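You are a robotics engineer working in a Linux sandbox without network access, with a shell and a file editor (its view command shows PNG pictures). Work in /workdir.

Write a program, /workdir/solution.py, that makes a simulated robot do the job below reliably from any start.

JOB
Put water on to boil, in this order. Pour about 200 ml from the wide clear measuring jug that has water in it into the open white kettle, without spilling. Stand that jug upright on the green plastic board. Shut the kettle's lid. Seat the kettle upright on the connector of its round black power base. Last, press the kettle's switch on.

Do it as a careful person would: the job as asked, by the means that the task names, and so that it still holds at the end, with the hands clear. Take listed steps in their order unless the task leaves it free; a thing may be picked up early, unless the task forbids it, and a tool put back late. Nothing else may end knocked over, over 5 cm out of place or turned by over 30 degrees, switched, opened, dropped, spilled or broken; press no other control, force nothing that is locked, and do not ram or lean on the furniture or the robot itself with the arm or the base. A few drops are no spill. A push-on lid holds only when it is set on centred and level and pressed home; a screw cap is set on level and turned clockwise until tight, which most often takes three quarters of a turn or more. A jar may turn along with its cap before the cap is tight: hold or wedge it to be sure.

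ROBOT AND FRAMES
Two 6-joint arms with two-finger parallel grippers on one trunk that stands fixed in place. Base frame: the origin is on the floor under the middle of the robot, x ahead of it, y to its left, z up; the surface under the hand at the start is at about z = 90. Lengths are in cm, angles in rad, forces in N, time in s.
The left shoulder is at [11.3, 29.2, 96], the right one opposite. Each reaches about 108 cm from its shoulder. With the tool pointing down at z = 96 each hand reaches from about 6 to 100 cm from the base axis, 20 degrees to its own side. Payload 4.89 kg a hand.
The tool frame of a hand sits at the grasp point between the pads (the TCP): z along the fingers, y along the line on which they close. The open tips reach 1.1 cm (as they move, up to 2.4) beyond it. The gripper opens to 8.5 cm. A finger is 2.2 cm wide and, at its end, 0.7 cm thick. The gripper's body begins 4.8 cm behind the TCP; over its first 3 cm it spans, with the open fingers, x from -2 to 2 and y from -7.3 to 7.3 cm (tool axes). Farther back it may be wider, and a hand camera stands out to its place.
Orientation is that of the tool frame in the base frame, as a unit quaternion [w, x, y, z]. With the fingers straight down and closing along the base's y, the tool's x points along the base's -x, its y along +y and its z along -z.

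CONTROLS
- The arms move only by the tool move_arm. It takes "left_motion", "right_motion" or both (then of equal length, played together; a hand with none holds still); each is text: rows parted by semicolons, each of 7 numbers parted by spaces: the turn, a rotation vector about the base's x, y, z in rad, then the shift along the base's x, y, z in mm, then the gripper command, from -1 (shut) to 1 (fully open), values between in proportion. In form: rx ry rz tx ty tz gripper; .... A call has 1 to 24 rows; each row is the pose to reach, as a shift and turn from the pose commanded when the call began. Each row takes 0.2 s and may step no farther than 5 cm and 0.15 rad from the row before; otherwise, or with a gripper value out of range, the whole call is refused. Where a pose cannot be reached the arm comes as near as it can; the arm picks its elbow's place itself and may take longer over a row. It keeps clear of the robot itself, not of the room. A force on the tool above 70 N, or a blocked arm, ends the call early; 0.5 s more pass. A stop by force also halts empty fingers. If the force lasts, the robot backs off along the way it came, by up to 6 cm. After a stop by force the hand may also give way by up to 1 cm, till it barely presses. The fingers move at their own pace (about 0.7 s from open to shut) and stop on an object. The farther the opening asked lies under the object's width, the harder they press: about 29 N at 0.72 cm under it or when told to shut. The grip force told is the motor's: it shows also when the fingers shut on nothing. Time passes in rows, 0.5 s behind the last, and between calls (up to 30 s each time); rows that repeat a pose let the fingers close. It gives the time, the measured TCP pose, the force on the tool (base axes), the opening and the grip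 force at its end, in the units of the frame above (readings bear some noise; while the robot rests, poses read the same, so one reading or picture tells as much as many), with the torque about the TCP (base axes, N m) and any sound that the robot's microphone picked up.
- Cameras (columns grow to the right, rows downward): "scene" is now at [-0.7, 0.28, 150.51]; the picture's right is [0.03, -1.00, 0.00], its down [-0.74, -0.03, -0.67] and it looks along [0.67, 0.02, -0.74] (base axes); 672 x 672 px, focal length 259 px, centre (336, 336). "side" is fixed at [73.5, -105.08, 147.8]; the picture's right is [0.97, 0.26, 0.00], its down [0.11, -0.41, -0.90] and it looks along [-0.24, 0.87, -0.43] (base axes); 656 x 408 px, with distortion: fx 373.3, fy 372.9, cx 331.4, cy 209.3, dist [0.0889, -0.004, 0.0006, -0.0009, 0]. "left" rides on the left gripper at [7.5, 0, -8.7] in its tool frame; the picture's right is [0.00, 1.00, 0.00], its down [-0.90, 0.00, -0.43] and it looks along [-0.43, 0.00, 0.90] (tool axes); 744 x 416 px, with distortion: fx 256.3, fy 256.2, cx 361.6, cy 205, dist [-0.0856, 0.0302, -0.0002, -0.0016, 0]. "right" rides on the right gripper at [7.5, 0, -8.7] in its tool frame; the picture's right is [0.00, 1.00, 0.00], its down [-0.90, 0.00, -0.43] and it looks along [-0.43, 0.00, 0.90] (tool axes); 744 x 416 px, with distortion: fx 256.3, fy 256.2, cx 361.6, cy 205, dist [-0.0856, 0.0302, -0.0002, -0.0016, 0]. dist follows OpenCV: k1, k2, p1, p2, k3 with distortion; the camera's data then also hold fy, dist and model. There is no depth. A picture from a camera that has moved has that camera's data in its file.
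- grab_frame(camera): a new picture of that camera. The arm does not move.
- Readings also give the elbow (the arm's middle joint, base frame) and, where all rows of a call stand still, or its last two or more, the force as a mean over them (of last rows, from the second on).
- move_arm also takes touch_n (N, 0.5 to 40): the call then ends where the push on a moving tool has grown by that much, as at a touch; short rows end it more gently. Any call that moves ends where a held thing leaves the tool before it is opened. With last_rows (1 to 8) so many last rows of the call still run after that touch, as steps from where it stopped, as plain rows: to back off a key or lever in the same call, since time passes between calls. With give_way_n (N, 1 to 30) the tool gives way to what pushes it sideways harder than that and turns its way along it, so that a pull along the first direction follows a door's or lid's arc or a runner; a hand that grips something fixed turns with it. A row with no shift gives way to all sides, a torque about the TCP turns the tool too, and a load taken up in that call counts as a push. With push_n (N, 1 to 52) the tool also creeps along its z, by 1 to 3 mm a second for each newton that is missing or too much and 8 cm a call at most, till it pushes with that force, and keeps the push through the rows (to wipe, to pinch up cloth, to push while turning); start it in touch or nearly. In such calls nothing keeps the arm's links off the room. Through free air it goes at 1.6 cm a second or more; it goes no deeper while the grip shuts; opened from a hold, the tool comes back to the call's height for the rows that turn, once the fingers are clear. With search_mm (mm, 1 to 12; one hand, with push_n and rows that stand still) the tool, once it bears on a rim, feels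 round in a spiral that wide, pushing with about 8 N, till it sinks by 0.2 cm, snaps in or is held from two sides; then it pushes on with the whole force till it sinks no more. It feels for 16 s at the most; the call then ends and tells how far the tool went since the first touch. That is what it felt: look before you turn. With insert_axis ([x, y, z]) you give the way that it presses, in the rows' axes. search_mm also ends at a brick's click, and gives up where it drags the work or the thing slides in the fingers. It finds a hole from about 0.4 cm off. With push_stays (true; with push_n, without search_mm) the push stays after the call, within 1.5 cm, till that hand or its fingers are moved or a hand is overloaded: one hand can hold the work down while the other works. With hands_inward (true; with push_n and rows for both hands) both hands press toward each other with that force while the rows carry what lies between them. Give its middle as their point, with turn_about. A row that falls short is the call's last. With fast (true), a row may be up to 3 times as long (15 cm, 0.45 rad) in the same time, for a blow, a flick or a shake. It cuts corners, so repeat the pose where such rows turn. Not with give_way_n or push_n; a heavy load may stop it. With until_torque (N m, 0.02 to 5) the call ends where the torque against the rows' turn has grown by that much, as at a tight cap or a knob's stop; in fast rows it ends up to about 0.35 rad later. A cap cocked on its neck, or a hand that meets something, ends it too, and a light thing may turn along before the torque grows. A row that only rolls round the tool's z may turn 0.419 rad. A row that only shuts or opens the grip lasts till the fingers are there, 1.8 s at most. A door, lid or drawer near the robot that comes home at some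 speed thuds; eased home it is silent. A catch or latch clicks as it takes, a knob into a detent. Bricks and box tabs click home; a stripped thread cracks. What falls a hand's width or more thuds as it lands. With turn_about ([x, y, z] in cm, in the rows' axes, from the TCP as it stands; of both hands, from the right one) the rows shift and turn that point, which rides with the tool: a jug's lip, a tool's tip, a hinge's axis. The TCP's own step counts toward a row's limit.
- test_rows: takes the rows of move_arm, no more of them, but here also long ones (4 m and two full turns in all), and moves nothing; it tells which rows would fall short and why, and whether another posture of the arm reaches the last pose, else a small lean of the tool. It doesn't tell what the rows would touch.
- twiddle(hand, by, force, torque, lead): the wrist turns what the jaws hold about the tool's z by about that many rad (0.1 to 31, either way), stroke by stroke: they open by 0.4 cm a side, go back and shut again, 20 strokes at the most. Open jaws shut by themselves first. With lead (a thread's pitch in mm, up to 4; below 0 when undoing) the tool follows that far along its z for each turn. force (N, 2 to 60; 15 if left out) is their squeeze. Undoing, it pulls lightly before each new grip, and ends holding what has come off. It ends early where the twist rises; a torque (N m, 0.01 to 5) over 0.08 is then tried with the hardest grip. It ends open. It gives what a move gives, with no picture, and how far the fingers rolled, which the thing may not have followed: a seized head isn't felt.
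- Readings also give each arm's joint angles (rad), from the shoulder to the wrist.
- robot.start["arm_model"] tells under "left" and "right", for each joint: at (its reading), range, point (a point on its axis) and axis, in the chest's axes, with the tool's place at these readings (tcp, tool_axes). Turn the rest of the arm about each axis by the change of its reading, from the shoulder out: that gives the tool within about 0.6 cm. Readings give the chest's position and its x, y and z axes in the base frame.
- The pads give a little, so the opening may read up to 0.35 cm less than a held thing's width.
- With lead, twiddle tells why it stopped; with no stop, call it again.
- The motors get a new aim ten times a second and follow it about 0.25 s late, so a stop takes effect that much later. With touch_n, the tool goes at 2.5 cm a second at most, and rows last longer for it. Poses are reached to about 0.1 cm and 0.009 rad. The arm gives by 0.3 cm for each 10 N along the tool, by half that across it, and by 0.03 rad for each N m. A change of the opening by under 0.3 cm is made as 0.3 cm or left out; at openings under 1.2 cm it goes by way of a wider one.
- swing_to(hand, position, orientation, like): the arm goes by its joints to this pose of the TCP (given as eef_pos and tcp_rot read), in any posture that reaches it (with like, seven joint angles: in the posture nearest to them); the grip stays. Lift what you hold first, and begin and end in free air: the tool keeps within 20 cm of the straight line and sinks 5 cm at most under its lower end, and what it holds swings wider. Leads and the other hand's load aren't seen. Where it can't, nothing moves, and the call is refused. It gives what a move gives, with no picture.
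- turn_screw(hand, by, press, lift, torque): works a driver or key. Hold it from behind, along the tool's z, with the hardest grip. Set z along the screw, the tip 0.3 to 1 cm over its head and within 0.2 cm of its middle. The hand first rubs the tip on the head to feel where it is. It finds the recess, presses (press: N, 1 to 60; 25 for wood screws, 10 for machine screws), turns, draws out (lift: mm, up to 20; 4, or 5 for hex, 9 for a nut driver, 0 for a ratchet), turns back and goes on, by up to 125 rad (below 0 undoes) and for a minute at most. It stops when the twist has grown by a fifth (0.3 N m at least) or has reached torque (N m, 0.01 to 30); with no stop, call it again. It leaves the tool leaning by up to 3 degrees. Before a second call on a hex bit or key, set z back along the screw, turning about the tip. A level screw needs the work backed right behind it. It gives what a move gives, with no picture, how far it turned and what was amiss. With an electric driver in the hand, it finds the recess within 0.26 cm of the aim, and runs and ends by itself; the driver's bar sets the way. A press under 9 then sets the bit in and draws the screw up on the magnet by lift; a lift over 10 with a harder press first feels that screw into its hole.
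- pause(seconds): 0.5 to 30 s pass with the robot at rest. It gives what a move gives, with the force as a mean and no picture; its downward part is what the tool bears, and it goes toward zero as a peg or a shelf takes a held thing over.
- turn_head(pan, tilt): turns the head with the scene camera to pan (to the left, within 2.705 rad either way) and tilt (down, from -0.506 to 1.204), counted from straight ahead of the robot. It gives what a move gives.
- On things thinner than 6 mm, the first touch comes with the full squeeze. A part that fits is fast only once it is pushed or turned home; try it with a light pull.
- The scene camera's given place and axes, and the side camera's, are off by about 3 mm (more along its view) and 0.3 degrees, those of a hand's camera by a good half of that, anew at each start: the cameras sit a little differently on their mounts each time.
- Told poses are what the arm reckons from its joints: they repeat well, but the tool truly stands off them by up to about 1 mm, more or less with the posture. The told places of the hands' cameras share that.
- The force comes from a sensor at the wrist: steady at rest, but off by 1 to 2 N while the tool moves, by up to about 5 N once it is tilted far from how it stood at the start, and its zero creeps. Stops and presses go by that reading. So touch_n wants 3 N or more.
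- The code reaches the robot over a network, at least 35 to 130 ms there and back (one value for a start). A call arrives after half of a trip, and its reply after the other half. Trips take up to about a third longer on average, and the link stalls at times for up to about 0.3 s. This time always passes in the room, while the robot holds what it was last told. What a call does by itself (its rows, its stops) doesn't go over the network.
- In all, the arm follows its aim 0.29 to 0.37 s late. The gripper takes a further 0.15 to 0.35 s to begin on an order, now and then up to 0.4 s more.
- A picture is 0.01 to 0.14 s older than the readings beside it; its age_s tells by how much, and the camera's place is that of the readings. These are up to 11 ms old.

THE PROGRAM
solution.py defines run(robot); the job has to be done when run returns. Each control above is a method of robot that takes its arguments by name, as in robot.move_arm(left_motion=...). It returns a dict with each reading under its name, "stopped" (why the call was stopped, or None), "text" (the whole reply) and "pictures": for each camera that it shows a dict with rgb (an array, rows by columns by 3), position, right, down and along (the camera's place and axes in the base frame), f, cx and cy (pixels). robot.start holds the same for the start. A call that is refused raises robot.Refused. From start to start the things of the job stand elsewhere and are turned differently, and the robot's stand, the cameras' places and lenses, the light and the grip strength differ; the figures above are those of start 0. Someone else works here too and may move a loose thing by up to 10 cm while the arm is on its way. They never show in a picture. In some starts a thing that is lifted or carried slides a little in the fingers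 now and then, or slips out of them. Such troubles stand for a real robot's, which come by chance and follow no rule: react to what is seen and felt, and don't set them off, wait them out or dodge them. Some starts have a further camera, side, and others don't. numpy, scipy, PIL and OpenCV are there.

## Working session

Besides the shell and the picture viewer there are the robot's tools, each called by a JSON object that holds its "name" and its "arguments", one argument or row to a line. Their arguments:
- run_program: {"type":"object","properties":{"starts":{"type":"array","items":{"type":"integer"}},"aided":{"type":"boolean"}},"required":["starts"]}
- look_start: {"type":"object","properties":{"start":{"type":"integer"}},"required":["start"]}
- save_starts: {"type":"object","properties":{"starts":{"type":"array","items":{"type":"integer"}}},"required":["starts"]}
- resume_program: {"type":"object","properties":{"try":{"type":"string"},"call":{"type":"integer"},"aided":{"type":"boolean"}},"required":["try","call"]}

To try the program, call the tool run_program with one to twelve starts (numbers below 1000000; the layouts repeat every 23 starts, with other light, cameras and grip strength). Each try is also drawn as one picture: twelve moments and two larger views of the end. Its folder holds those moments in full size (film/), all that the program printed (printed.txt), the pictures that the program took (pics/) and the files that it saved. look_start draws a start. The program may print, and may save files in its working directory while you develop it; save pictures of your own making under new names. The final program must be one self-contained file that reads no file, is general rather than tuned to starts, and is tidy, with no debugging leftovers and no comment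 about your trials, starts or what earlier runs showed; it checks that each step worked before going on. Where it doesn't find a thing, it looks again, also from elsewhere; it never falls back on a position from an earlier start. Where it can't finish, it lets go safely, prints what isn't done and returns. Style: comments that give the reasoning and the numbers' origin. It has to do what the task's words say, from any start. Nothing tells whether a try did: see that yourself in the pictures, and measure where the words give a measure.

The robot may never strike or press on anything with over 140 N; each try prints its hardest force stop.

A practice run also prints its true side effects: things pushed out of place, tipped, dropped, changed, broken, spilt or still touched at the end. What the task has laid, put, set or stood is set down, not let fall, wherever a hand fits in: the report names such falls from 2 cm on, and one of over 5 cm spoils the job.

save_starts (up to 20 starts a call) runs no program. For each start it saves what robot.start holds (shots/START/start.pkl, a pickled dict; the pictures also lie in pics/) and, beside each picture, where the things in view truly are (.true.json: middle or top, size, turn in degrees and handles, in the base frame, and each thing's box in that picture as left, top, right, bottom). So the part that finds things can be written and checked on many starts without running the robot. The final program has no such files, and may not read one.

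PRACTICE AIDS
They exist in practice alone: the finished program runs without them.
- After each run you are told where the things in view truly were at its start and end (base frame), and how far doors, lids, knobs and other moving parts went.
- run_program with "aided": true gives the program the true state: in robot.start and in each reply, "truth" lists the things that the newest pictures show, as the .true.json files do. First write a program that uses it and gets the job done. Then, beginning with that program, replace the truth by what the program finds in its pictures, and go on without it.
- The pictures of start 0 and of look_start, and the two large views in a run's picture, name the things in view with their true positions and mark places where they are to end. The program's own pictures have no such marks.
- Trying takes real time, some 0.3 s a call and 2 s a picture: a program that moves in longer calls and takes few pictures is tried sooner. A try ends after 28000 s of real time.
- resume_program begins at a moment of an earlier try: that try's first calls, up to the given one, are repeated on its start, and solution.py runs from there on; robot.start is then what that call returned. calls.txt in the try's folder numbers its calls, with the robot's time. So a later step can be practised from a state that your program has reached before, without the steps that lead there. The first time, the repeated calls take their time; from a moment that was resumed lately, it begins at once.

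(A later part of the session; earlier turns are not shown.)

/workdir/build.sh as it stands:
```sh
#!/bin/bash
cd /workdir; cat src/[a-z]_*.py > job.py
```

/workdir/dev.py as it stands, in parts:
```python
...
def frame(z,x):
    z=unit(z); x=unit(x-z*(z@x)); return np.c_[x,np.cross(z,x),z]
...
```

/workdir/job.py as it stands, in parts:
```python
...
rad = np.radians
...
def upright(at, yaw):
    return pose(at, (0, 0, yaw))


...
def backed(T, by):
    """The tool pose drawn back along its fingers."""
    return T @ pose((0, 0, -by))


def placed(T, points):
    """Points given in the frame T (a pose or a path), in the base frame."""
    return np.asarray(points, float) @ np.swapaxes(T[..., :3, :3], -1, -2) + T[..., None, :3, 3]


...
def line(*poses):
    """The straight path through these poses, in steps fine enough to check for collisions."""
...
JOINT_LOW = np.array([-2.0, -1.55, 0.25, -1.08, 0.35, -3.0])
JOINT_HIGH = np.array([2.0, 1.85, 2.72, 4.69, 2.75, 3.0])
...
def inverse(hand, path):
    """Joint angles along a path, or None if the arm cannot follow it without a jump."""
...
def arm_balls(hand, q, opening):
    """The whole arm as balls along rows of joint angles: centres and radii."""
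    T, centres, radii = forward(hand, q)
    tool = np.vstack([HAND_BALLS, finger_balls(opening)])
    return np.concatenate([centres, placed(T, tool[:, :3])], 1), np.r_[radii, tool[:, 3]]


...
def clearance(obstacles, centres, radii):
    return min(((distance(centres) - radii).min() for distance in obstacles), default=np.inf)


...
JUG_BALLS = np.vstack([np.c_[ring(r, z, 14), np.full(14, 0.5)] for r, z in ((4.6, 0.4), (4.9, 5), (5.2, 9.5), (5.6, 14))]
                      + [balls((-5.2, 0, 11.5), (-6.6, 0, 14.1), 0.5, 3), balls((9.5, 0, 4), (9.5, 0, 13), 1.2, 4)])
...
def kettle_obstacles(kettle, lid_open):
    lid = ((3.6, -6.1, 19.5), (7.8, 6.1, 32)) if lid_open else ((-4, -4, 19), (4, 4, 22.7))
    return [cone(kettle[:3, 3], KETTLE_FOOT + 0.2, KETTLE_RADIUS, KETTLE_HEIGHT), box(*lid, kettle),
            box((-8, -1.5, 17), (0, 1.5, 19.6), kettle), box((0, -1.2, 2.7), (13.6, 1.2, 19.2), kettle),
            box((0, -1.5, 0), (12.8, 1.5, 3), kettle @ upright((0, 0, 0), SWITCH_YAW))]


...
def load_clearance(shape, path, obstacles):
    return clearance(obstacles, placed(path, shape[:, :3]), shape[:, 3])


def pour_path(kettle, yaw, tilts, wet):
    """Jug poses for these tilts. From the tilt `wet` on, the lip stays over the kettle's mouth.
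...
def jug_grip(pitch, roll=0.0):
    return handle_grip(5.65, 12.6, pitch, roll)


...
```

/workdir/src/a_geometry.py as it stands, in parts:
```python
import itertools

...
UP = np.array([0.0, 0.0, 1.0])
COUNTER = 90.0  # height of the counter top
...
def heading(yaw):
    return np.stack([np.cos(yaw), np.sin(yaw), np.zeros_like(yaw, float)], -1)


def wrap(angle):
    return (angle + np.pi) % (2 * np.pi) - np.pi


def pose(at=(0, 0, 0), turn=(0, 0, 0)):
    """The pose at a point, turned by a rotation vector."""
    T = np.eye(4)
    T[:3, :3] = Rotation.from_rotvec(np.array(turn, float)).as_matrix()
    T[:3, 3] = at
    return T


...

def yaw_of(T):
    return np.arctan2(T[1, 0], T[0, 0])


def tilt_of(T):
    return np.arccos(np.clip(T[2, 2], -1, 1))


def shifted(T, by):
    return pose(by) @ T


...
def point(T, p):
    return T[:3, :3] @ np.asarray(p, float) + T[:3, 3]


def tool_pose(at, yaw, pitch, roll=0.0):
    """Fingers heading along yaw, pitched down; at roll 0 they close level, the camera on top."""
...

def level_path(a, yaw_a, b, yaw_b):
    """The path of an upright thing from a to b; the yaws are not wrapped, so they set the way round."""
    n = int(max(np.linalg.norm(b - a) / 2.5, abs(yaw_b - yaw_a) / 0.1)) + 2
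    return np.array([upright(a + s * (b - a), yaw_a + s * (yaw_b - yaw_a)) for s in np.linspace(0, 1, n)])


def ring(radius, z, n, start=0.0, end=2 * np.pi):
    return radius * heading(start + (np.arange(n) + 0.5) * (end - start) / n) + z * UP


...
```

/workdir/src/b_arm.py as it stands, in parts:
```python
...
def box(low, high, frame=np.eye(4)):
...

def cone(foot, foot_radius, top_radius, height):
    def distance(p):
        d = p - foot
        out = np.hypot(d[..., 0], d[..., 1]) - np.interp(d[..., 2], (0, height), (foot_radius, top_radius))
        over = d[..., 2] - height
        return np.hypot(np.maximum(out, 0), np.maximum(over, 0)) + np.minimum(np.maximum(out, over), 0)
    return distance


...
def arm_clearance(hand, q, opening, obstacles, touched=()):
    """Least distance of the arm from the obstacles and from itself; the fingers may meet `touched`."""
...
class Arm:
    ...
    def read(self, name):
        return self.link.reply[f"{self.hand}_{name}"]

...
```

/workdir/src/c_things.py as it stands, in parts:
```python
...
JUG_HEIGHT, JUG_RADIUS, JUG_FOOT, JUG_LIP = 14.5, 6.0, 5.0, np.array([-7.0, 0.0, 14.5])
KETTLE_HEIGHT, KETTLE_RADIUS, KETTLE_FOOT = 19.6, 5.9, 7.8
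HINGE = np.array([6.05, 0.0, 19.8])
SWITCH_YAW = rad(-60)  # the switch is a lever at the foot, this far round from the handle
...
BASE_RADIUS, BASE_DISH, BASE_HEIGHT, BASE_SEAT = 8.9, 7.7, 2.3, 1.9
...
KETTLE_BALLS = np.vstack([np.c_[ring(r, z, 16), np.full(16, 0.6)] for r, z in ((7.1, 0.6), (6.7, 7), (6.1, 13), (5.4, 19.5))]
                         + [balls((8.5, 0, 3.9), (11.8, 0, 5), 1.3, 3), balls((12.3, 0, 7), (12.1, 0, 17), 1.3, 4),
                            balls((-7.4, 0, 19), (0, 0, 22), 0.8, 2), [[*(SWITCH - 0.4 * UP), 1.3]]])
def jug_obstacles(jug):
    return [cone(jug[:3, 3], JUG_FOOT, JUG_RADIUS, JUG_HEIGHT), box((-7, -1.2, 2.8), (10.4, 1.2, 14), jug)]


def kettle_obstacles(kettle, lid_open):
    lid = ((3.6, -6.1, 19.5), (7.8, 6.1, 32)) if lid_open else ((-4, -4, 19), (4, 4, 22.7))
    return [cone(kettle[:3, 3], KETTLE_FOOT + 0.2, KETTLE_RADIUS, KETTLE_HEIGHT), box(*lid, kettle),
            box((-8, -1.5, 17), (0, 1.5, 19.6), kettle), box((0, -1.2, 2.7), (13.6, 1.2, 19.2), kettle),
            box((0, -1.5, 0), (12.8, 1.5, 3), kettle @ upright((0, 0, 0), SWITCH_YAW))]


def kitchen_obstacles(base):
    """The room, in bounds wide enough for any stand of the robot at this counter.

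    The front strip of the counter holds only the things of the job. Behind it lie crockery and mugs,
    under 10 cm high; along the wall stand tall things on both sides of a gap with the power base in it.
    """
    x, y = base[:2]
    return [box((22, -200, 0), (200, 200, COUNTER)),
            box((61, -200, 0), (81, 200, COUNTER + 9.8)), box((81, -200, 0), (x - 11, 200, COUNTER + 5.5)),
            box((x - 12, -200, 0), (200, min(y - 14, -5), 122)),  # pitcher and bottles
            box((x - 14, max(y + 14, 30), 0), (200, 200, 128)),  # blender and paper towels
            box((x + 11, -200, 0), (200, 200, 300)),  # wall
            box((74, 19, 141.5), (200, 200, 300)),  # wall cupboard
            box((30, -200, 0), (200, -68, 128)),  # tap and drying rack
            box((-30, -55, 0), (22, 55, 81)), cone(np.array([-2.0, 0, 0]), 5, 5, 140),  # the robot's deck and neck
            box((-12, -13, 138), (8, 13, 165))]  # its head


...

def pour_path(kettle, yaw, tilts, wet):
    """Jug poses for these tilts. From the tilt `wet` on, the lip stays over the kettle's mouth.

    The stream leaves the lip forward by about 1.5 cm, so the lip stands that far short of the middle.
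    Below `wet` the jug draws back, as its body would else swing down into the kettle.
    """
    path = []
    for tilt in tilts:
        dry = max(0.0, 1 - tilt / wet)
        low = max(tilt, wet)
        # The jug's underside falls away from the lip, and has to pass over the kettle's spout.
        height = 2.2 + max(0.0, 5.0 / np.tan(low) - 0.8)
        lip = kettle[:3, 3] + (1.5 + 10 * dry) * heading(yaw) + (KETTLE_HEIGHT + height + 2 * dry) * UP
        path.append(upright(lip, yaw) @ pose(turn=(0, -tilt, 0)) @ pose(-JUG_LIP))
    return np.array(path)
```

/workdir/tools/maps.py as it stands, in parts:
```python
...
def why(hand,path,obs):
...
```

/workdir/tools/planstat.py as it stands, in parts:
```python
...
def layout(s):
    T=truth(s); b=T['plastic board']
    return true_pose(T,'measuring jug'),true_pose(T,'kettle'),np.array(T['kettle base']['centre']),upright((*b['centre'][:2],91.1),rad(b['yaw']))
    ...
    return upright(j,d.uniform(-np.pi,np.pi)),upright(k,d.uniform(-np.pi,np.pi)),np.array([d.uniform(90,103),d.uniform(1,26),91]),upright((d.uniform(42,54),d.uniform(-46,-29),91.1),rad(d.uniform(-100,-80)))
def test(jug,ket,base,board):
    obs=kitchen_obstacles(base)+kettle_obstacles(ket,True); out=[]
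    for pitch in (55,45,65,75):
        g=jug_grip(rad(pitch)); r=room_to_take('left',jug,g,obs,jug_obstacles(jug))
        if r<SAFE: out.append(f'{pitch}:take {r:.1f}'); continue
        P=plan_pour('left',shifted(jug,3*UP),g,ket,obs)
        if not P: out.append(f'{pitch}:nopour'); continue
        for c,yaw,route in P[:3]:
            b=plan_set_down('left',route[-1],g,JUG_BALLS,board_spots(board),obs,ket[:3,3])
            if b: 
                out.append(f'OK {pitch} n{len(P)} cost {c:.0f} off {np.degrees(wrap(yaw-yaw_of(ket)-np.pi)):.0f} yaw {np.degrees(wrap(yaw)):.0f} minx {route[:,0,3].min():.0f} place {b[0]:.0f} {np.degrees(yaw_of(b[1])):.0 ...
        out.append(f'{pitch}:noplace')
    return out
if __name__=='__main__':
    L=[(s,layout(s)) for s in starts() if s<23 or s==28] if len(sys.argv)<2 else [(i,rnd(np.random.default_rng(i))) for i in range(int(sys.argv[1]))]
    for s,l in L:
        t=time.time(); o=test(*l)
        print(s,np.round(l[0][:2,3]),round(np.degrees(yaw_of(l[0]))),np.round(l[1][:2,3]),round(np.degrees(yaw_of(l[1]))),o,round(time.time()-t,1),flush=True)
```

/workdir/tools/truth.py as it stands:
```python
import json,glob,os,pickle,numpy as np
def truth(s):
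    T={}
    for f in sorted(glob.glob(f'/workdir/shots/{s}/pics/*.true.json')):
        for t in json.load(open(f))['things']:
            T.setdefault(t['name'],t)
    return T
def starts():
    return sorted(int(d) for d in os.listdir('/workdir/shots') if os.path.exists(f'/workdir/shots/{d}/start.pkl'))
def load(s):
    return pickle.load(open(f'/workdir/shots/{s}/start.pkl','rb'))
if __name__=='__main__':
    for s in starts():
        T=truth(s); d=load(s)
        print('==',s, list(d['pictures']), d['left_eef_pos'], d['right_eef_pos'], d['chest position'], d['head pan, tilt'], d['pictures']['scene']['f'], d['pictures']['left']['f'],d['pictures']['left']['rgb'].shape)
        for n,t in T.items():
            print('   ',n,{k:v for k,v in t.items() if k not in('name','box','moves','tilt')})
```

```bash
cd /workdir && cat > tools/maps2.py <<'E'
import sys; sys.path[:0]=['/workdir/tools','/workdir']
from maps import *
names='Cmtpbwudnnh'+'KLSHW'
names=['C','m','t','p','b','w','u','a','d','n','h','K']
def why2(hand,path,obs):
    w=why(hand,path,obs)
    if w!='o': return w
    q=inverse(hand,path); c,r=arm_balls(hand,q,2.5)
    return names[int(np.argmin([clearance([o],c[:,4:],r[4:]) for o in obs]))]
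if __name__=='__main__':
  yaws=np.arange(-180,180,10)
  print(' '*26+''.join({-180:'W',-90:'S',0:'E',90:'N'}.get(y,' ') for y in yaws))
  hand='left'
  for pitch,roll in ((45,0),(55,0),(65,0),(75,0)):
    for k in ((42,15),(50,20),(42,35),(50,35),(45,52)):
        K=upright((*k,90),0); g=jug_grip(rad(pitch),rad(roll))
        print(f'{hand:5} pour {pitch} {roll:3} {str(k):9}',''.join(why2(hand,pour_path(K,rad(y),rad(np.arange(36,85,6)),rad(50))@g,room+kettle_obstacles(K,True)[:1]) for y in yaws))
  for hand in ('left',):
   for pitch,roll in ((45,0),(55,0),(65,0),(75,0)):
    for k in ((40,-12),(50,-12),(40,14),(50,14),(48,-30)):
        g=jug_grip(rad(pitch),rad(roll)); 
        print(f'{hand:5} take {pitch} {roll:3} {str(k):9}',''.join(why2(hand,line(backed(upright((*k,90),rad(y))@g,9),upright((*k,90),rad(y))@g),room) for y in yaws))
  K=upright((45,30,90),0)
  for off in range(0,120,10):
    P=pour_path(K,np.pi+rad(off),rad(np.arange(36,85,6)),rad(50)); 
    print(off,[round(load_clearance(JUG_BALLS,P,[o]),1) for o in kettle_obstacles(K,True)])
E
python3 tools/maps2.py
```

```text
                          W        S        E        N        
left  pour 45   0 (42, 15)  .................................666
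left  pour 45   0 (50, 20)  6................uuuuu............66
left  pour 45   0 (42, 35)  666..........................hhhnnnn
left  pour 45   0 (50, 35)  666............uuuuuuu.........hh...
left  pour 45   0 (45, 52)  hhn66..........hhhhhhh...........hhh
left  pour 55   0 (42, 15)  .................................666
left  pour 55   0 (50, 20)  6.................................66
left  pour 55   0 (42, 35)  666.........h................hhh....
left  pour 55   0 (50, 35)  666.................................
left  pour 55   0 (45, 52)  hh6666.........hhhhhhh...........hhh
left  pour 65   0 (42, 15)  6...............................6666
left  pour 65   0 (50, 20)  6................................666
left  pour 65   0 (42, 35)  6666.......hh.................hh...6
left  pour 65   0 (50, 35)  666................................6
left  pour 65   0 (45, 52)  hh6666.........hhhhhhh...........hhh
left  pour 75   0 (42, 15)  66....................55........6666
left  pour 75   0 (50, 20)  66......................5.......6666
left  pour 75   0 (42, 35)  66666......hh.nnn........55.......66
left  pour 75   0 (50, 35)  6666.........hh..........55.......66
left  pour 75   0 (45, 52)  h666666.......hhhhhhhh......5......h
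left  take 45   0 (40, -12) nn.hhnRRRRRRRRRRRRR............66..n
left  take 45   0 (50, -12) ..hhnnRRRRRRRRRRRRRRR...........6...
left  take 45   0 (40, 14)  .....h..hhh...................nnR.6.
left  take 45   0 (50, 14)  ......hhh...3RRRRR3.bb............6.
left  take 45   0 (48, -30) hnnRRRRRRRRRRRRRRRRRRR.......hh6hhhh
left  take 55   0 (40, -12) ....hhnRRRRRRRRRRR3............66...
left  take 55   0 (50, -12) ..hhh.3RRRRRRRRRRRRRR...........6...
left  take 55   0 (40, 14)  ..........h.......................6.
left  take 55   0 (50, 14)  ........h.........................6.
left  take 55   0 (48, -30) hnnRRRRRRRRRRRRRRRRRRR......hhh6hhhh
left  take 65   0 (40, -12) ....hhh.3RRRRRRRR..............66...
left  take 65   0 (50, -12) ..hhh..RRRRRRRRRRRRR............6...
left  take 65   0 (40, 14)  ..................................6.
left  take 65   0 (50, 14)  ..................................6.
left  take 65   0 (48, -30) .nnRRRRRRRRRRRRRRRRRRR.....hhhh6hhhh
left  take 75   0 (40, -12) ....hhhhh......................66...
left  take 75   0 (50, -12) ..hhhh...RRRRRRRRR..............6...
left  take 75   0 (40, 14)  ..................................6.
left  take 75   0 (50, 14)  ..................................6.
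left  take 75   0 (48, -30) ..nRRRRRRRRRRRRRRRRRRR3....hhhh6hhhh
0 [np.float64(2.1), np.float64(5.0), np.float64(2.1), np.float64(3.0), np.float64(18.0)]
10 [np.float64(2.1), np.float64(4.7), np.float64(2.1), np.float64(3.0), np.float64(17.9)]
20 [np.float64(2.1), np.float64(3.7), np.float64(2.1), np.float64(3.0), np.float64(17.9)]
30 [np.float64(2.1), np.float64(2.7), np.float64(2.1), np.float64(2.9), np.float64(17.9)]
40 [np.float64(2.1), np.float64(1.6), np.float64(2.1), np.float64(2.8), np.float64(17.6)]
50 [np.float64(2.1), np.float64(0.6), np.float64(2.1), np.float64(2.7), np.float64(17.0)]
60 [np.float64(2.1), np.float64(-0.4), np.float64(2.1), np.float64(2.6), np.float64(16.2)]
70 [np.float64(2.1), np.float64(-1.2), np.float64(2.1), np.float64(2.6), np.float64(15.2)]
80 [np.float64(2.1), np.float64(-1.9), np.float64(2.1), np.float64(2.6), np.float64(14.2)]
90 [np.float64(2.1), np.float64(-2.5), np.float64(2.1), np.float64(2.5), np.float64(13.2)]
100 [np.float64(2.1), np.float64(-2.6), np.float64(2.1), np.float64(2.5), np.float64(12.6)]
110 [np.float64(2.1), np.float64(-2.6), np.float64(2.2), np.float64(2.5), np.float64(12.4)]
```

```bash
cd /workdir && python3 - <<'E'
import re
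p='src/a_geometry.py'; s=open(p).read()
s=s[:s.index('def level_path')]+s[s.index('def ring('):]
s=s.replace('''def yaw_of(T):''','''def leaning(at, yaw, tilt):
    """An upright pose tipped toward its -x; arrays give a path."""
    angles = np.stack(np.broadcast_arrays(yaw, -np.asarray(tilt)), -1)
    T = np.tile(np.eye(4), (*angles.shape[:-1], 1, 1))
    T[..., :3, :3], T[..., :3, 3] = Rotation.from_euler("ZY", angles).as_matrix(), at
    return T


def yaw_of(T):''')
open(p,'w').write(s)
p='src/b_arm.py'; s=open(p).read()
s=s.replace('''def cone(foot, foot_radius, top_radius, height):
    def distance(p):
        d = p - foot
        out = np.hypot(d[..., 0], d[..., 1]) - np.interp(d[..., 2], (0, height), (foot_radius, top_radius))
        over = d[..., 2] - height
''','''def cone(frame, foot_radius, top_radius, height):
    def distance(p):
        d = (p - frame[:3, 3]) @ frame[:3, :3]
        out = np.hypot(d[..., 0], d[..., 1]) - np.interp(d[..., 2], (0, height), (foot_radius, top_radius))
        over = np.abs(d[..., 2] - height / 2) - height / 2
''')
open(p,'w').write(s)
p='src/c_things.py'; s=open(p).read()
s=s.replace('cone(jug[:3, 3],','cone(jug,').replace('cone(np.array([-2.0, 0, 0]),','cone(pose((-2, 0, 0)),')
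a=s.index('def kettle_obstacles'); b=s.index('def kitchen_obstacles')
s=s[:a]+'''def lid_pose(kettle, angle):
    """The frame in the middle of the lid's underside."""
    return kettle @ pose(HINGE, (0, angle, 0)) @ pose((-HINGE[0], 0, 0))


def kettle_obstacles(kettle, lid_angle):
    lid = lid_pose(kettle, lid_angle)
    return [cone(kettle, KETTLE_FOOT + 0.2, KETTLE_RADIUS, KETTLE_HEIGHT),
            cone(lid @ pose((0, 0, -0.7)), 6.1, 6.1, 1.7), cone(lid, 2, 2, 2.9),
            box((-8, -1.5, 17), (0, 1.5, 19.6), kettle), box((0, -1.2, 2.7), (13.6, 1.2, 19.2), kettle),
            box((0, -1.5, 0), (12.8, 1.5, 3), kettle @ upright((0, 0, 0), SWITCH_YAW))]


'''+s[b:]
s=s.replace("HINGE = np.array([6.05, 0.0, 19.8])","HINGE, LID_OPEN = np.array([6.05, 0.0, 19.8]), rad(82)")
s=s[:s.index('def pour_path')].rstrip()+'\n\n\n'
open(p,'w').write(s)
E
cat > src/e_plans.py <<'E'
# ---------------------------------------------------------------- plans
APPROACH = 9.0  # the fingers come in straight from this far
OPENING = 4.5  # leaves a good centimetre on each side of a handle
LIFT = 3.0
SAFE = 1.2  # least planned clearance: twice what the arm's model and a sighting may be off


def handle_grip(wall, z, pitch, roll):
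    """The top bar of a handle between the pads, the finger tips against the wall below it.

    The tips then bear the weight's turning moment, which the pads' friction alone would not hold.
    Nearly shut, they reach 2.3 cm beyond the TCP, and their corners lie 1.1 cm to its side.
    """
    return tool_pose((wall + 2.3 * np.cos(pitch) + 1.1 * np.sin(pitch), 0, z), np.pi, pitch, roll)


@dataclass
class Vessel:
    name: str
    balls: np.ndarray
    obstacles: callable
    bar: float  # the handle's width as the gripper reads it
    lean: float  # its tilt while it is carried
    grips: list  # the best first


# Tipped by 30 degrees the jug hangs right under the hand, and the hand points nearly straight down, so it
# can turn the jug anywhere. Only from some 700 ml on would that spill.
JUG = Vessel("the jug", JUG_BALLS, jug_obstacles, 2.15, rad(30),
             [handle_grip(5.65, 12.6, rad(pitch), 0) for pitch in (55, 65, 45, 75)])
# With the camera under the hand, it shows the kettle's foot and what lies below it.
KETTLE = Vessel("the kettle", KETTLE_BALLS, lambda kettle: kettle_obstacles(kettle, 0), 2.3, 0.0,
                [handle_grip(6.0, 16.9, rad(pitch), roll) for roll in (np.pi, 0) for pitch in (60, 50, 70)])


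def room_for(hand, path, opening, obstacles, touched=()):
    """The arm's clearance along a path of the tool; far below zero if it cannot follow the path."""
    q = inverse(hand, path)
    return -99 if q is None else arm_clearance(hand, q, opening, obstacles, touched)


def room_to_take(hand, vessel, at, grip, obstacles):
    """Clearance for coming in and lifting; the same holds for setting down and drawing back."""
    tool = at @ grip
    return room_for(hand, line(backed(tool, APPROACH), tool, shifted(tool, LIFT * UP)), OPENING, obstacles)


def room_to_carry(hand, vessel, path, grip, obstacles):
    room = room_for(hand, path @ grip, vessel.bar, obstacles)
    return room if room < SAFE else min(room, load_clearance(vessel.balls, path, obstacles))


def routes(start, goal, lean, bypass):
    """Paths of a held vessel between two poses, turning either way: (cost, path), the cheapest first.

    Besides the straight one there are paths that go over the crockery, or round the point `bypass`.
    """
    # Tipping about the middle of the foot lowers its edge, 5 cm out; the vessel rises by as much.
    a, b = (T[:3, 3] + 5 * max(np.sin(lean) - np.sin(tilt_of(T)), 0) * UP for T in (start, goal))
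    high = max(a[2], b[2], COUNTER + 11.5 + 5 * np.sin(lean))
    tracks = [[a, b], [a, np.r_[a[:2], high], np.r_[b[:2], high], b]]
    if bypass is not None:
        first, last = (np.arctan2(*(p - bypass)[1::-1]) for p in (a, b))
        sweep = wrap(last - first)
        for sweep in (sweep, sweep - 2 * np.pi * np.sign(sweep)):
            arc = bypass + 24 * heading(first + sweep * np.linspace(0.2, 0.9, 6))
            tracks.append([a, *np.c_[arc[:, :2], np.full(6, high)], b])
    turn = wrap(yaw_of(goal) - yaw_of(start))
    found = []
    for track in map(np.array, tracks):
        marks = np.r_[0, np.cumsum(np.linalg.norm(np.diff(track, axis=0), axis=1) + 1e-6)]
        for sweep in (turn, turn - 2 * np.pi * np.sign(turn)):
            share = np.linspace(0, 1, int(max(marks[-1] / 2.5, abs(sweep) / 0.1)) + 2)
            at = np.transpose([np.interp(share * marks[-1], marks, axis) for axis in track.T])
            # What slips beyond the counter's front edge, near x = 35, would fall to the floor.
            cost = marks[-1] + 10 * abs(sweep) + 4 * max(0, 39 - track[:, 0].min())
            found.append((cost, leaning(at, yaw_of(start) + share * sweep, lean)))
    return sorted(found, key=lambda route: route[0])


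def best_route(hand, vessel, start, goal, grip, obstacles, bypass=None):
    """The cheapest route with room enough: (cost, path), or None."""
    for cost, path in routes(start, goal, vessel.lean, bypass):
        if inverse(hand, path @ grip) is not None:
            path = np.concatenate([line(start, path[0])[:-1], path, line(path[-1], goal)[1:]])
            room = room_to_carry(hand, vessel, path, grip, obstacles)
            if room >= SAFE:
                return cost + 10 * max(0, 2.5 - room), path
    return None


def pour_path(kettle, yaw, tilts, wet):
    """Jug poses for these tilts. From the tilt `wet` on, the lip stays over the kettle's mouth.

    The stream leaves the lip forward by about 1.5 cm, so the lip stands that far short of the middle.
    Below `wet` the jug draws back, as its body would else swing down into the kettle.
    """
    dry = np.maximum(0, 1 - tilts / wet)[:, None]
    # The jug's underside falls away from the lip, and has to pass over the kettle's spout.
    height = 2.2 + np.maximum(0, 5.0 / np.tan(np.maximum(tilts, wet)) - 0.8)[:, None]
    lip = kettle[:3, 3] + (1.5 + 14 * dry) * heading(yaw) + (KETTLE_HEIGHT + height + 2 * dry) * UP
    return leaning(lip, yaw, tilts) @ pose(-JUG_LIP)


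def plan_pour(hand, start, grip, kettle, wet, obstacles):
    """Ways to bring the held jug to the kettle and pour, the cheapest first: (cost, yaw, route)."""
    found = []
    # The open lid stands at the handle's side, so the jug comes from the side of the spout.
    for yaw in yaw_of(kettle) + np.pi + rad(np.arange(-60, 61, 12)):
        pour = pour_path(kettle, yaw, np.arange(JUG.lean, rad(88), rad(4)), wet)
        room = room_to_carry(hand, JUG, pour, grip, obstacles)
        route = room >= SAFE and best_route(hand, JUG, start, pour[0], grip, obstacles, kettle[:3, 3])
        if route:
            found.append((route[0] + 40 * max(0, 2.0 - room), yaw, route[1]))
    return sorted(found, key=lambda option: option[0])


def plan_set_down(hand, vessel, start, grip, goals, obstacles, bypass=None, usable=None):
    """The cheapest route to just over one of the goals (cost, pose): (cost, goal, route), or None."""
    best = None
    bounds = [cost + np.linalg.norm((goal - start)[:2, 3]) + 10 * abs(wrap(yaw_of(goal) - yaw_of(start)))
              for cost, goal in goals]
    for k in np.argsort(bounds):
        cost, goal = goals[k]
        if best and bounds[k] > best[0] - 10:
            break
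        room = room_to_take(hand, vessel, goal, grip, obstacles)
        route = room >= SAFE and best_route(hand, vessel, start, shifted(goal, LIFT * UP), grip, obstacles, bypass)
        if route:
            cost += route[0] + 10 * max(0, 2.5 - room)
            if (not best or cost < best[0]) and (not usable or usable(goal)):
                best = cost, goal, route[1]
    return best


def board_spots(board):
    """Places for the jug: the board's middle, or along it, yet short of the grip hole at one end."""
    return [(5 * abs(along), upright(point(board, (along, 0, 0)), yaw))
            for along in (0, -4, 4, -8, 8) for yaw in rad(np.arange(0, 360, 15))]


def base_spots(base):
    """The kettle on its base, with both its handle and its switch turned toward the robot."""
    return [(abs(yaw - 215), upright(base + BASE_SEAT * UP, rad(yaw))) for yaw in range(160, 271, 10)]


E
sed -i 's/^import itertools$/import itertools\nfrom dataclasses import dataclass/' src/a_geometry.py
./build.sh; python3 - <<'E'
s=open('/workdir/tools/planstat.py').read()
a=s.index('def test'); b=s.index("if __name__")
s=s[:a]+'''def test(jug,ket,base,board):
    base=np.r_[base[:2],90]
    obs=kitchen_obstacles(base)+kettle_obstacles(ket,LID_OPEN); out=[]
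    for pitch,g in zip((55,65,45,75),JUG.grips):
        r=room_to_take('left',JUG,jug,g,obs)
        if r<SAFE: out.append(f'{pitch}:take {r:.1f}'); continue
        P=plan_pour('left',shifted(jug,3*UP),g,ket,rad(50),obs)
        if not P: out.append(f'{pitch}:nopour'); continue
        for c,yaw,route in P[:2]:
            b=plan_set_down('left',JUG,route[-1],g,board_spots(board),obs,ket[:3,3])
            if b: break
        if b:
            out.append(f'OK {pitch} n{len(P)} cost {c:.0f} off {np.degrees(wrap(yaw-yaw_of(ket)-np.pi)):.0f} yaw {np.degrees(wrap(yaw)):.0f} minx {route[:,0,3].min():.0f} place {b[0]:.0f} {np.degrees(yaw_of(b[1])):.0f} {np.linalg.norm(b[1][:2,3]-board[:2,3]):.0f}'); break
        out.append(f'{pitch}:noplace')
    obs=kitchen_obstacles(base)
    for i,g in enumerate(KETTLE.grips):
        r=room_to_take('left',KETTLE,ket,g,obs)
        if r<SAFE: out.append(f'K{i}:take {r:.1f}'); continue
        b=plan_set_down('left',KETTLE,shifted(ket,3*UP),g,base_spots(base),obs)
        if b: out.append(f'K{i} OK {b[0]:.0f} yaw {np.degrees(yaw_of(b[1]))%360:.0f}'); break
        out.append(f'K{i} noplace')
    return out
'''+s[b:]
open('/workdir/tools/planstat.py','w').write(s)
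E
python3 tools/planstat.py
```

```text
0 [39.  4.] -85 [48. 34.] 110 ['55:take 0.0', '65:take 0.1', '45:nopour', '75:nopour', 'K0 noplace', 'K1 noplace', 'K2 noplace', 'K3 noplace', 'K4 noplace', 'K5 noplace'] 1.0
1 [42.  2.] -33 [48. 22.] 94 ['OK 55 n7 cost 23 off 0 yaw -86 minx 42 place 87 45 4', 'K0 OK 109 yaw 200'] 0.7
2 [41.  9.] -150 [45. 41.] -97 ['55:nopour', '65:noplace', '45:nopour', '75:nopour', 'K0 noplace', 'K1 noplace', 'K2 noplace', 'K3 noplace', 'K4 noplace', 'K5 noplace'] 4.2
3 [49. 16.] -66 [46. 51.] 67 ['OK 55 n5 cost 21 off 36 yaw -77 minx 49 place 90 75 0', 'K0 noplace', 'K1 noplace', 'K2 noplace', 'K3 noplace', 'K4 noplace', 'K5 noplace'] 0.9
4 [ 51. -12.] 174 [50. 20.] 100 ['55:nopour', '65:nopour', '45:nopour', '75:nopour', 'K0 noplace', 'K1 noplace', 'K2 noplace', 'K3 noplace', 'K4 noplace', 'K5 noplace'] 2.1
6 [42. 13.] -18 [49. 41.] 179 ['55:nopour', '65:nopour', '45:nopour', '75:nopour', 'K0:take -1.9', 'K1:take -8.8', 'K2 noplace', 'K3:take -1.9', 'K4:take -8.8', 'K5 noplace'] 0.7
9 [48.  1.] 164 [44. 34.] -84 ['55:nopour', '65:noplace', '45:nopour', '75:nopour', 'K0 OK 135 yaw 180'] 2.5
10 [46. -3.] -17 [46. 25.] -134 ['55:take -99.0', '65:take -0.1', '45:take -99.0', '75:nopour', 'K0 OK 96 yaw 200'] 0.2
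11 [40. -6.] -38 [43. 14.] 166 ['55:take -99.0', '65:take -0.6', '45:take -99.0', '75:nopour', 'K0 noplace', 'K1 noplace', 'K2 noplace', 'K3 noplace', 'K4 noplace', 'K5 noplace'] 0.9
13 [49. -5.] 1 [43. 20.] -99 ['55:take -99.0', '65:noplace', '45:take -99.0', '75:nopour', 'K0 OK 106 yaw 200'] 1.8
14 [45.  1.] -87 [49. 23.] -5 ['55:nopour', '65:take 0.8', '45:take -99.0', '75:take 0.5', 'K0:take -99.0', 'K1:take -99.0', 'K2:take -99.0', 'K3:take -0.4', 'K4:take -1.5', 'K5:take 0.6'] 0.4
15 [43. -8.] -79 [45. 35.] -84 ['55:take -99.0', '65:take -99.0', '45:take -99.0', '75:nopour', 'K0 noplace', 'K1 noplace', 'K2 noplace', 'K3 noplace', 'K4 noplace', 'K5 noplace'] 0.8
16 [ 46. -14.] 95 [47. 24.] -166 ['55:take -5.2', '65:take -4.0', '45:take -5.3', '75:take -0.1', 'K0 OK 139 yaw 160'] 0.2
17 [39. -7.] 173 [46. 24.] -122 ['55:noplace', '65:noplace', '45:take -1.3', '75:nopour', 'K0 noplace', 'K1 noplace', 'K2 noplace', 'K3 noplace', 'K4 noplace', 'K5 noplace'] 5.9
18 [46. -8.] -166 [42. 22.] 0 ['55:noplace', '65:noplace', '45:noplace', '75:nopour', 'K0:take -99.0', 'K1:take -99.0', 'K2:take -99.0', 'K3 noplace', 'K4 noplace', 'K5 noplace'] 4.1
19 [41.  0.] 2 [43. 46.] 73 ['OK 55 n6 cost 43 off 36 yaw -71 minx 41 place 122 45 8', 'K0 OK 137 yaw 200'] 0.7
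20 [42. 15.] 121 [47. 39.] 111 ['OK 55 n5 cost 50 off -12 yaw -81 minx 42 place 93 45 4', 'K0 noplace', 'K1 noplace', 'K2 noplace', 'K3 noplace', 'K4 noplace', 'K5 noplace'] 0.9
21 [40. -3.] 43 [42. 43.] -18 ['55:nopour', '65:nopour', '45:nopour', '75:nopour', 'K0 noplace', 'K1 noplace', 'K2 noplace', 'K3 noplace', 'K4 noplace', 'K5 noplace'] 0.9
22 [46. -1.] 133 [48. 39.] 128 ['OK 55 n3 cost 61 off -24 yaw -76 minx 46 place 110 45 8', 'K0:take -0.0', 'K1:take -0.0', 'K2:take 0.1', 'K3:take -0.0', 'K4:take -0.0', 'K5:take 0.1'] 0.7
28 [ 43. -15.] 171 [44. 25.] -36 ['55:noplace', '65:nopour', '45:take 0.6', '75:nopour', 'K0 noplace', 'K1 OK 117 yaw 200'] 1.3
```

```bash
cd /workdir && cat > tools/diag.py <<'E'
import sys; sys.path[:0]=['/workdir/tools','/workdir']
from planstat import *
import job
N=['counter','mugs','low','pitcher','blender','wall','cupb','rack','deck','neck','head','K','lid','knob','spout','handle','switch']
def why(hand,path,grip,obs,shape=None,op=2.5):
    tp=path@grip; q=inverse(hand,tp)
    if q is None:
        lo,hi=job.JOINT_LOW.copy(),job.JOINT_HIGH.copy()
        job.JOINT_LOW[:]=-9; job.JOINT_HIGH[:]=9
        qs=[inverse(hand,p) for p in tp]; job.JOINT_LOW[:]=lo; job.JOINT_HIGH[:]=hi
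        if any(x is None for x in qs): return f'reach@{[x is None for x in qs].index(True)}/{len(qs)}'
        q=np.vstack(qs); bad=((q<lo)|(q>hi))
        if bad.any(): return f'q{np.argmax(bad.any(0))+1}@{np.argmax(bad.any(1))}/{len(q)}'
        d=np.abs(np.diff(q,axis=0)); return f'jump q{d.max(0).argmax()+1}'
    c,r=arm_balls(hand,q,op); out=[]
    s=arm_clearance(hand,q,op,[])
    if s<1.2: out.append(f'self {s:.1f}')
    for n,o in zip(N,obs):
        d=o(c[:,4:])-r[4:]
        if d.min()<1.2: i,j=np.unravel_index(d.argmin(),d.shape); out.append(f'{n} ball{j+4} {d.min():.1f}@{i}/{len(q)}')
        if shape is not None:
            d=(o(placed(path,shape[:,:3]))-shape[:,3]).min(1)
            if d.min()<1.2: out.append(f'{n} LOAD {d.min():.1f}@{d.argmin()}/{len(q)}')
    return ','.join(out) or 'ok'
def takepath(at,g): t=at@g; return line(backed(t,9),t,shifted(t,3*UP))@np.linalg.inv(g)
if __name__=='__main__':
    for s in map(int,sys.argv[2:]):
        jug,ket,base,board=layout(s); base=np.r_[base[:2],90]; print('==',s,base)
        if sys.argv[1]=='k':
            obs=kitchen_obstacles(base); g=KETTLE.grips[0]; print('take',why('left',takepath(ket,g),g,obs,op=4.5))
            for c,goal in base_spots(base)[::2]:
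                print(round(np.degrees(yaw_of(goal))),why('left',takepath(goal,g),g,obs,op=4.5),'|',[why('left',p,g,obs,KETTLE_BALLS) for c,p in routes(shifted(ket,3*UP),shifted(goal,3*UP),0,None)])
        if sys.argv[1]=='j':
            obs=kitchen_obstacles(base)+kettle_obstacles(ket,LID_OPEN)
            for g in JUG.grips: print('take',why('left',takepath(jug,g),g,obs,op=4.5))
            g=JUG.grips[0]
            for yaw in yaw_of(ket)+np.pi+rad(np.arange(-48,49,24)):
                P=pour_path(ket,yaw,np.arange(JUG.lean,rad(88),rad(4)),rad(50))
                print(round(np.degrees(wrap(yaw))),why('left',P,g,obs,JUG_BALLS),'|',[why('left',p,g,obs,JUG_BALLS) for c,p in routes(shifted(jug,3*UP),P[0],JUG.lean,ket[:3,3])])
        if sys.argv[1]=='b':
            obs=kitchen_obstacles(base)+kettle_obstacles(ket,LID_OPEN); g=JUG.grips[0]
            for c,goal in board_spots(board)[::1]:
                w=why('left',takepath(goal,g),g,obs,op=4.5)
                if not w.startswith('reach'): print(np.round(goal[:2,3]),round(np.degrees(yaw_of(goal))),w)
E
python3 tools/diag.py k 0 2 6 22; python3 tools/diag.py j 0 2 4 6 21
```

```text
== 0 [98.9 17.9 90. ]
take ok
160 blender ball38 1.1@0/7,cupb ball31 -2.3@0/7 | ['mugs LOAD -6.4@5/23,low LOAD -1.5@12/23,blender ball38 -0.3@19/23,blender LOAD -2.3@16/23', 'blender ball38 -0.9@22/29,blender LOAD -2.5@20/29,cupb ball31 -4.1@24/29', 'reach@19/56', 'reach@18/56']
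180 cupb ball31 -1.9@0/7 | ['mugs LOAD -6.4@5/23,low LOAD -1.5@12/23,blender LOAD -1.1@17/23', 'blender LOAD -1.5@21/29,cupb ball31 -4.1@25/29', 'reach@18/52', 'reach@17/52']
-160 ok | ['mugs LOAD -6.4@5/23,low LOAD -1.5@12/23,blender LOAD 0.9@18/23', 'blender LOAD 0.1@21/29,cupb ball31 -2.7@23/29,head ball14 1.0@3/29', 'reach@18/49', 'reach@17/49']
-140 reach@0/7 | ['reach@22/23', 'reach@26/29', 'reach@17/45', 'reach@16/45']
-120 reach@0/7 | ['reach@22/24', 'reach@24/29', 'reach@16/42', 'reach@15/42']
-100 reach@0/7 | ['reach@24/28', 'reach@15/38', 'reach@23/29', 'reach@14/38']
== 2 [93.6  4.2 90. ]
take ok
160 ok | ['mugs LOAD -6.2@8/26,low LOAD -1.1@16/26', 'mugs LOAD 0.2@31/32', 'q3@15/46', 'reach@17/46']
180 ok | ['mugs LOAD -6.2@8/26,low LOAD -1.1@17/26', 'mugs LOAD -0.5@31/32', 'q6@16/50', 'reach@19/50']
-160 ok | ['mugs LOAD -6.2@8/26,low LOAD -1.3@16/26', 'reach@28/32', 'q6@16/53', 'q3@16/53']
-140 reach@0/7 | ['reach@24/26', 'reach@25/32', 'reach@55/57', 'reach@54/57']
-120 reach@0/7 | ['reach@20/26', 'reach@22/32', 'reach@56/60', 'reach@53/60']
-100 reach@0/7 | ['reach@18/26', 'reach@19/32', 'reach@58/64', 'reach@55/64']
== 6 [92.8 11.2 90. ]
take neck ball14 -1.9@0/7
160 ok | ['mugs LOAD -6.3@6/23,low LOAD -1.0@15/23,blender LOAD -0.5@16/23', 'mugs LOAD -0.6@28/29,blender LOAD -0.7@20/29,cupb ball31 -2.4@25/29', 'reach@25/61', 'reach@24/61']
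180 ok | ['mugs LOAD -6.3@6/23,low LOAD -0.9@17/23,blender LOAD 0.0@13/23', 'mugs LOAD -1.2@28/29,blender LOAD -0.1@16/29', 'reach@28/64', 'reach@26/64']
-160 ok | ['mugs LOAD -6.3@6/23,low LOAD -1.0@16/23,blender LOAD 0.0@12/23', 'mugs LOAD -0.6@28/29,blender LOAD 0.2@17/29', 'reach@27/61', 'reach@26/61']
-140 q3@0/7 | ['mugs LOAD -6.3@6/23,low LOAD -0.9@14/23,pitcher ball39 0.3@22/23,blender LOAD -0.1@13/23', 'reach@26/29', 'reach@26/57', 'reach@25/57']
-120 reach@0/7 | ['reach@21/23', 'reach@24/29', 'reach@26/54', 'reach@25/54']
-100 reach@0/7 | ['reach@19/23', 'reach@22/29', 'reach@25/50', 'reach@24/50']
== 22 [96.8 11.4 90. ]
take head ball14 -0.0@2/7
160 cupb ball31 -1.9@0/7 | ['mugs LOAD -6.3@6/24,low LOAD -1.4@13/24,blender LOAD -1.1@17/24,head ball14 0.0@0/24', 'blender LOAD -1.6@20/30,cupb ball31 -4.1@25/30,head ball14 0.0@0/30', 'reach@22/59', 'reach@21/59']
180 ok | ['mugs LOAD -6.3@6/24,low LOAD -1.4@13/24,blender LOAD 0.7@18/24,head ball14 0.0@0/24', 'blender LOAD 0.2@21/30,cupb ball31 -1.0@24/30,head ball14 0.0@0/30', 'reach@21/55', 'reach@20/55']
-160 ok | ['mugs LOAD -6.3@6/24,low LOAD -1.4@13/24,head ball14 0.0@0/24', 'head ball14 0.0@0/30', 'reach@20/52', 'reach@19/52']
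-140 reach@0/7 | ['reach@23/24', 'reach@26/30', 'reach@20/48', 'reach@18/48']
-120 reach@0/7 | ['reach@21/24', 'reach@25/30', 'reach@19/45', 'reach@18/45']
-100 reach@0/7 | ['reach@20/24', 'reach@23/30', 'reach@18/41', 'reach@17/41']
== 0 [98.9 17.9 90. ]
take head ball14 0.0@6/7
take head ball14 0.1@0/7
take ok
take ok
-118 lid LOAD 1.1@14/15 | ['ok', 'ok', 'ok', 'q6@42/59', 'q6@41/59', 'q6@42/59', 'cupb ball33 -1.8@21/60,head ball14 0.4@40/60', 'q6@50/60']
-94 ok | ['ok', 'ok', 'ok', 'q6@42/63', 'q6@42/63', 'q6@41/63', 'cupb ball32 -2.1@45/60,head ball14 0.3@23/60', 'q6@47/63']
-70 ok | ['ok', 'ok', 'ok', 'q6@21/62', 'q6@21/62', 'q6@22/62', 'cupb ball31 -3.2@43/57,head ball14 0.4@23/57', 'q6@15/62']
-46 ok | ['ok', 'ok', 'ok', 'q6@20/58', 'q6@20/58', 'q6@21/58', 'cupb ball31 -3.8@47/53,head ball14 0.5@23/53', 'q6@15/58']
-22 cupb ball31 -0.5@0/15,lid LOAD 1.1@14/15 | ['cupb ball31 -0.5@16/17,spout LOAD 0.2@11/17', 'cupb ball31 -2.1@17/20', 'cupb ball31 -0.5@20/21', 'q6@19/53', 'q6@20/53', 'q6@20/53', 'cupb ball31 -4.8@44/49,head ball14 0.4@23/49', 'q6@15/53']
== 2 [93.6  4.2 90. ]
take ok
take ok
take ok
take ok
35 lid LOAD 1.1@14/15 | ['q6@7/32', 'K LOAD -3.4@21/34,lid LOAD -1.3@15/34,knob LOAD -0.8@19/34,spout LOAD -0.7@22/34,handle LOAD -1.7@10/34', 'q6@8/32', 'K LOAD -1.2@20/34,lid LOAD -1.3@16/34,knob LOAD -1.8@15/34,handle LOAD -0.8@14/34', 'q6@7/32', 'cupb ball31 -1.9@26/34', 'reach@16/42', 'neck ball14 -3.8@18/42,head ball14 0.0@25/42,handle LOAD 0.3@5/42']
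59 ok | ['q6@7/28', 'K LOAD -6.5@20/38,lid ball42 -2.0@21/38,lid LOAD -1.2@21/38,knob ball42 0.6@18/38,knob LOAD -1.8@19/38,spout LOAD -1.2@20/38,handle LOAD -1.7@18/38', 'q6@8/28', 'q6@7/30', 'K LOAD -5.1@25/38,lid ball41 -0.2@24/38,lid LOAD -1.3@18/38,knob LOAD -1.6@25/38,spout LOAD -1.2@28/38,handle LOAD -1.7@21/38', 'cupb ball31 -1.8@24/38', 'reach@16/38', 'neck ball14 -3.4@18/38,head ball14 0.1@24/38,handle LOAD 1.0@4/38']
83 ok | ['q6@6/24', 'q6@8/27', 'K LOAD -6.8@21/42,lid ball43 -2.1@24/42,lid LOAD -1.5@21/42,knob ball42 -2.4@21/42,knob LOAD -1.7@18/42,spout LOAD -1.5@33/42,handle LOAD -1.7@25/42', 'q6@9/34', 'K LOAD -4.6@30/42,lid ball41 -1.9@26/42,lid LOAD -1.5@25/42,knob LOAD -1.8@20/42,spout LOAD -1.8@29/42,handle LOAD -1.7@29/42', 'cupb ball31 -1.3@24/42', 'reach@17/35', 'neck ball14 -3.0@22/42,head ball14 0.2@30/42,handle LOAD 0.6@5/42']
107 ok | ['q6@7/22', 'q6@10/27', 'K LOAD -5.3@26/46,lid ball46 -2.3@22/46,lid LOAD -2.0@24/46,knob ball45 -1.3@20/46,knob LOAD -1.7@23/46,spout LOAD -0.2@27/46,handle LOAD -1.7@17/46', 'K LOAD -3.1@35/46,lid ball41 -1.4@29/46,lid LOAD -2.0@27/46,knob LOAD -1.2@26/46,spout LOAD -0.9@32/46,handle LOAD -1.5@20/46', 'q6@11/38', 'cupb ball31 -1.7@23/46', 'reach@16/31', 'neck ball14 -2.6@27/46,head ball14 0.8@37/46,handle LOAD 0.5@6/46']
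131 head ball14 -0.0@1/15,lid LOAD 1.1@14/15 | ['q6@7/21', 'q6@10/25', 'head ball14 0.0@46/50,K LOAD -0.8@33/50,lid ball46 -0.7@24/50,lid LOAD -2.0@27/50,handle LOAD -1.7@10/50', 'head ball14 0.0@46/50,K LOAD -0.7@36/50,lid LOAD -1.7@30/50,knob LOAD -1.5@29/50,handle LOAD -0.1@23/50', 'q6@13/42', 'reach@16/27', 'cupb ball31 -1.4@25/50,head ball14 0.3@49/50', 'neck ball14 -3.2@33/50,head ball14 0.3@49/50,handle LOAD 0.8@7/50']
== 4 [98.   3.8 90. ]
take ok
take ok
take ok
take ok
-128 lid LOAD 1.1@14/15 | ['mugs LOAD 0.9@0/12,head ball14 1.2@0/12', 'mugs LOAD 0.9@0/15,head ball14 1.1@2/15', 'mugs LOAD 0.9@0/14,head ball14 1.2@0/14', 'q6@5/54', 'q6@5/54', 'q6@5/54', 'mugs LOAD -2.4@5/56,blender LOAD -1.1@20/56,cupb ball33 -0.6@20/56,head ball14 1.2@0/56', 'q6@4/56']
-104 ok | ['mugs LOAD 0.9@0/16,head ball14 1.2@0/16', 'mugs LOAD 0.9@0/16,head ball14 1.2@0/16', 'mugs LOAD 0.9@0/16,head ball14 1.1@3/16', 'q6@5/50', 'q6@5/50', 'q6@5/50', 'mugs LOAD -2.6@5/60,blender LOAD 0.3@19/60,cupb ball33 -0.3@17/60,head ball14 1.2@0/60', 'q6@4/60']
-80 ok | ['mugs LOAD 0.9@0/20,head ball14 1.2@0/20', 'mugs LOAD 0.9@0/20,head ball14 1.2@0/20', 'mugs LOAD 0.9@0/20,head ball14 1.1@3/20', 'q6@5/46', 'q6@5/46', 'q6@5/46', 'mugs LOAD 0.9@0/61,cupb ball33 -3.3@46/61,head ball14 1.2@0/61', 'q6@6/61']
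-56 ok | ['mugs LOAD -0.1@12/24,head ball14 1.2@0/24', 'mugs LOAD 0.9@0/24,head ball14 1.2@0/24', 'mugs LOAD 0.9@0/24,head ball14 1.1@3/24', 'q6@5/42', 'q6@5/42', 'q6@5/42', 'q3@52/58', 'reach@52/58']
-32 lid LOAD 1.1@14/15 | ['mugs LOAD -1.6@11/28,head ball14 1.2@0/28', 'q3@22/28', 'q6@4/37', 'mugs LOAD 0.9@0/28,head ball14 1.1@3/28', 'q3@4/37', 'q6@5/37', 'mugs LOAD 0.9@0/54,cupb ball31 -5.3@47/54,head ball14 1.2@0/54', 'q6@7/54']
== 6 [92.8 11.2 90. ]
take ok
take ok
take ok
take ok
-49 lid LOAD 1.1@14/15 | ['ok', 'ok', 'ok', 'q6@32/59', 'q6@32/59', 'q6@31/59', 'blender ball38 -0.1@47/53,blender LOAD 1.1@46/53,cupb ball31 -4.7@47/53,head ball14 0.1@20/53', 'q6@39/59']
-25 cupb ball31 -1.0@0/15,head ball14 0.9@14/15 | ['cupb ball31 -1.0@14/15', 'cupb ball31 -2.5@15/18', 'cupb ball31 -1.0@18/19', 'q6@33/63', 'q6@32/63', 'q6@32/63', 'blender ball38 0.2@44/50,blender LOAD -1.2@44/50,cupb ball31 -6.2@44/50,head ball14 0.1@21/50', 'q6@41/63']
-1 cupb ball31 -3.2@0/15 | ['cupb ball31 -3.2@17/18,K LOAD -0.0@12/18,spout LOAD 1.0@14/18', 'cupb ball31 -3.2@21/22', 'blender ball36 1.1@19/22,blender LOAD -1.4@19/22,cupb ball31 -6.0@19/22', 'q6@28/61', 'q6@29/61', 'q6@29/61', 'blender LOAD 0.1@41/46,cupb ball31 -4.6@41/46,head ball14 0.1@20/46', 'q6@21/61']
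23 cupb ball31 -1.4@0/15 | ['cupb ball31 -1.4@19/20,K LOAD -2.4@12/20,spout LOAD -1.0@13/20', 'cupb ball31 -1.4@23/24,K LOAD -0.8@18/24,lid LOAD 0.3@15/24,spout LOAD -1.2@19/24', 'blender ball37 0.6@22/26,blender LOAD -1.7@20/26,cupb ball31 -6.5@20/26', 'q6@27/57', 'q6@28/57', 'q6@28/57', 'cupb ball31 -1.4@41/42,head ball14 0.0@20/42', 'q6@21/57']
47 lid LOAD 1.1@14/15 | ['K LOAD -5.6@12/21,lid LOAD -1.3@11/21,knob LOAD 0.6@12/21,spout LOAD -1.2@12/21,handle LOAD -0.6@12/21', 'K LOAD -4.6@16/25,lid LOAD -1.3@16/25,knob LOAD 0.4@17/25,spout LOAD -1.2@15/25,handle LOAD -0.3@17/25', 'blender ball37 -0.1@21/29,blender LOAD -1.1@19/29,cupb ball31 -6.1@19/29', 'q6@26/53', 'q6@27/53', 'q6@28/53', 'head ball14 0.0@20/38', 'q6@21/53']
== 21 [96.1 21.4 90. ]
take ok
take ok
take ok
take ok
114 lid LOAD 1.1@14/15 | ['head ball14 0.1@22/28,K LOAD -5.1@19/28,spout LOAD -1.4@20/28,handle LOAD 0.9@20/28', 'head ball14 0.2@26/32,K LOAD -3.8@24/32,spout LOAD -1.8@23/32,handle LOAD 1.0@23/32', 'ok', 'q6@34/52', 'q6@35/52', 'q6@34/52', 'reach@20/34', 'reach@30/52']
138 head ball14 0.0@3/15 | ['neck ball14 0.8@20/26,K LOAD -0.0@20/26,spout LOAD -1.1@20/26', 'K LOAD 0.3@24/31,spout LOAD -0.7@26/31', 'q6@34/48', 'q6@35/48', 'reach@20/31', 'ok', 'reach@32/48', 'q6@32/48']
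162 neck ball12 0.7@0/15,head ball14 0.6@4/15 | ['neck ball14 -3.2@20/24', 'neck ball14 -2.9@24/28', 'q6@34/44', 'reach@19/27', 'q6@35/44', 'reach@33/44', 'neck ball12 0.7@49/50', 'q6@35/50']
-174 q6@14/15 | ['neck ball14 -6.0@24/26', 'neck ball14 -5.8@24/26', 'q6@34/39', 'reach@22/26', 'q6@34/39', 'reach@34/39', 'reach@51/54', 'reach@51/54']
-150 q6@5/15 | ['q6@21/31', 'ok', 'q6@20/31', 'q6@21/31', 'ok', 'ok', 'reach@50/58', 'reach@51/58']
```

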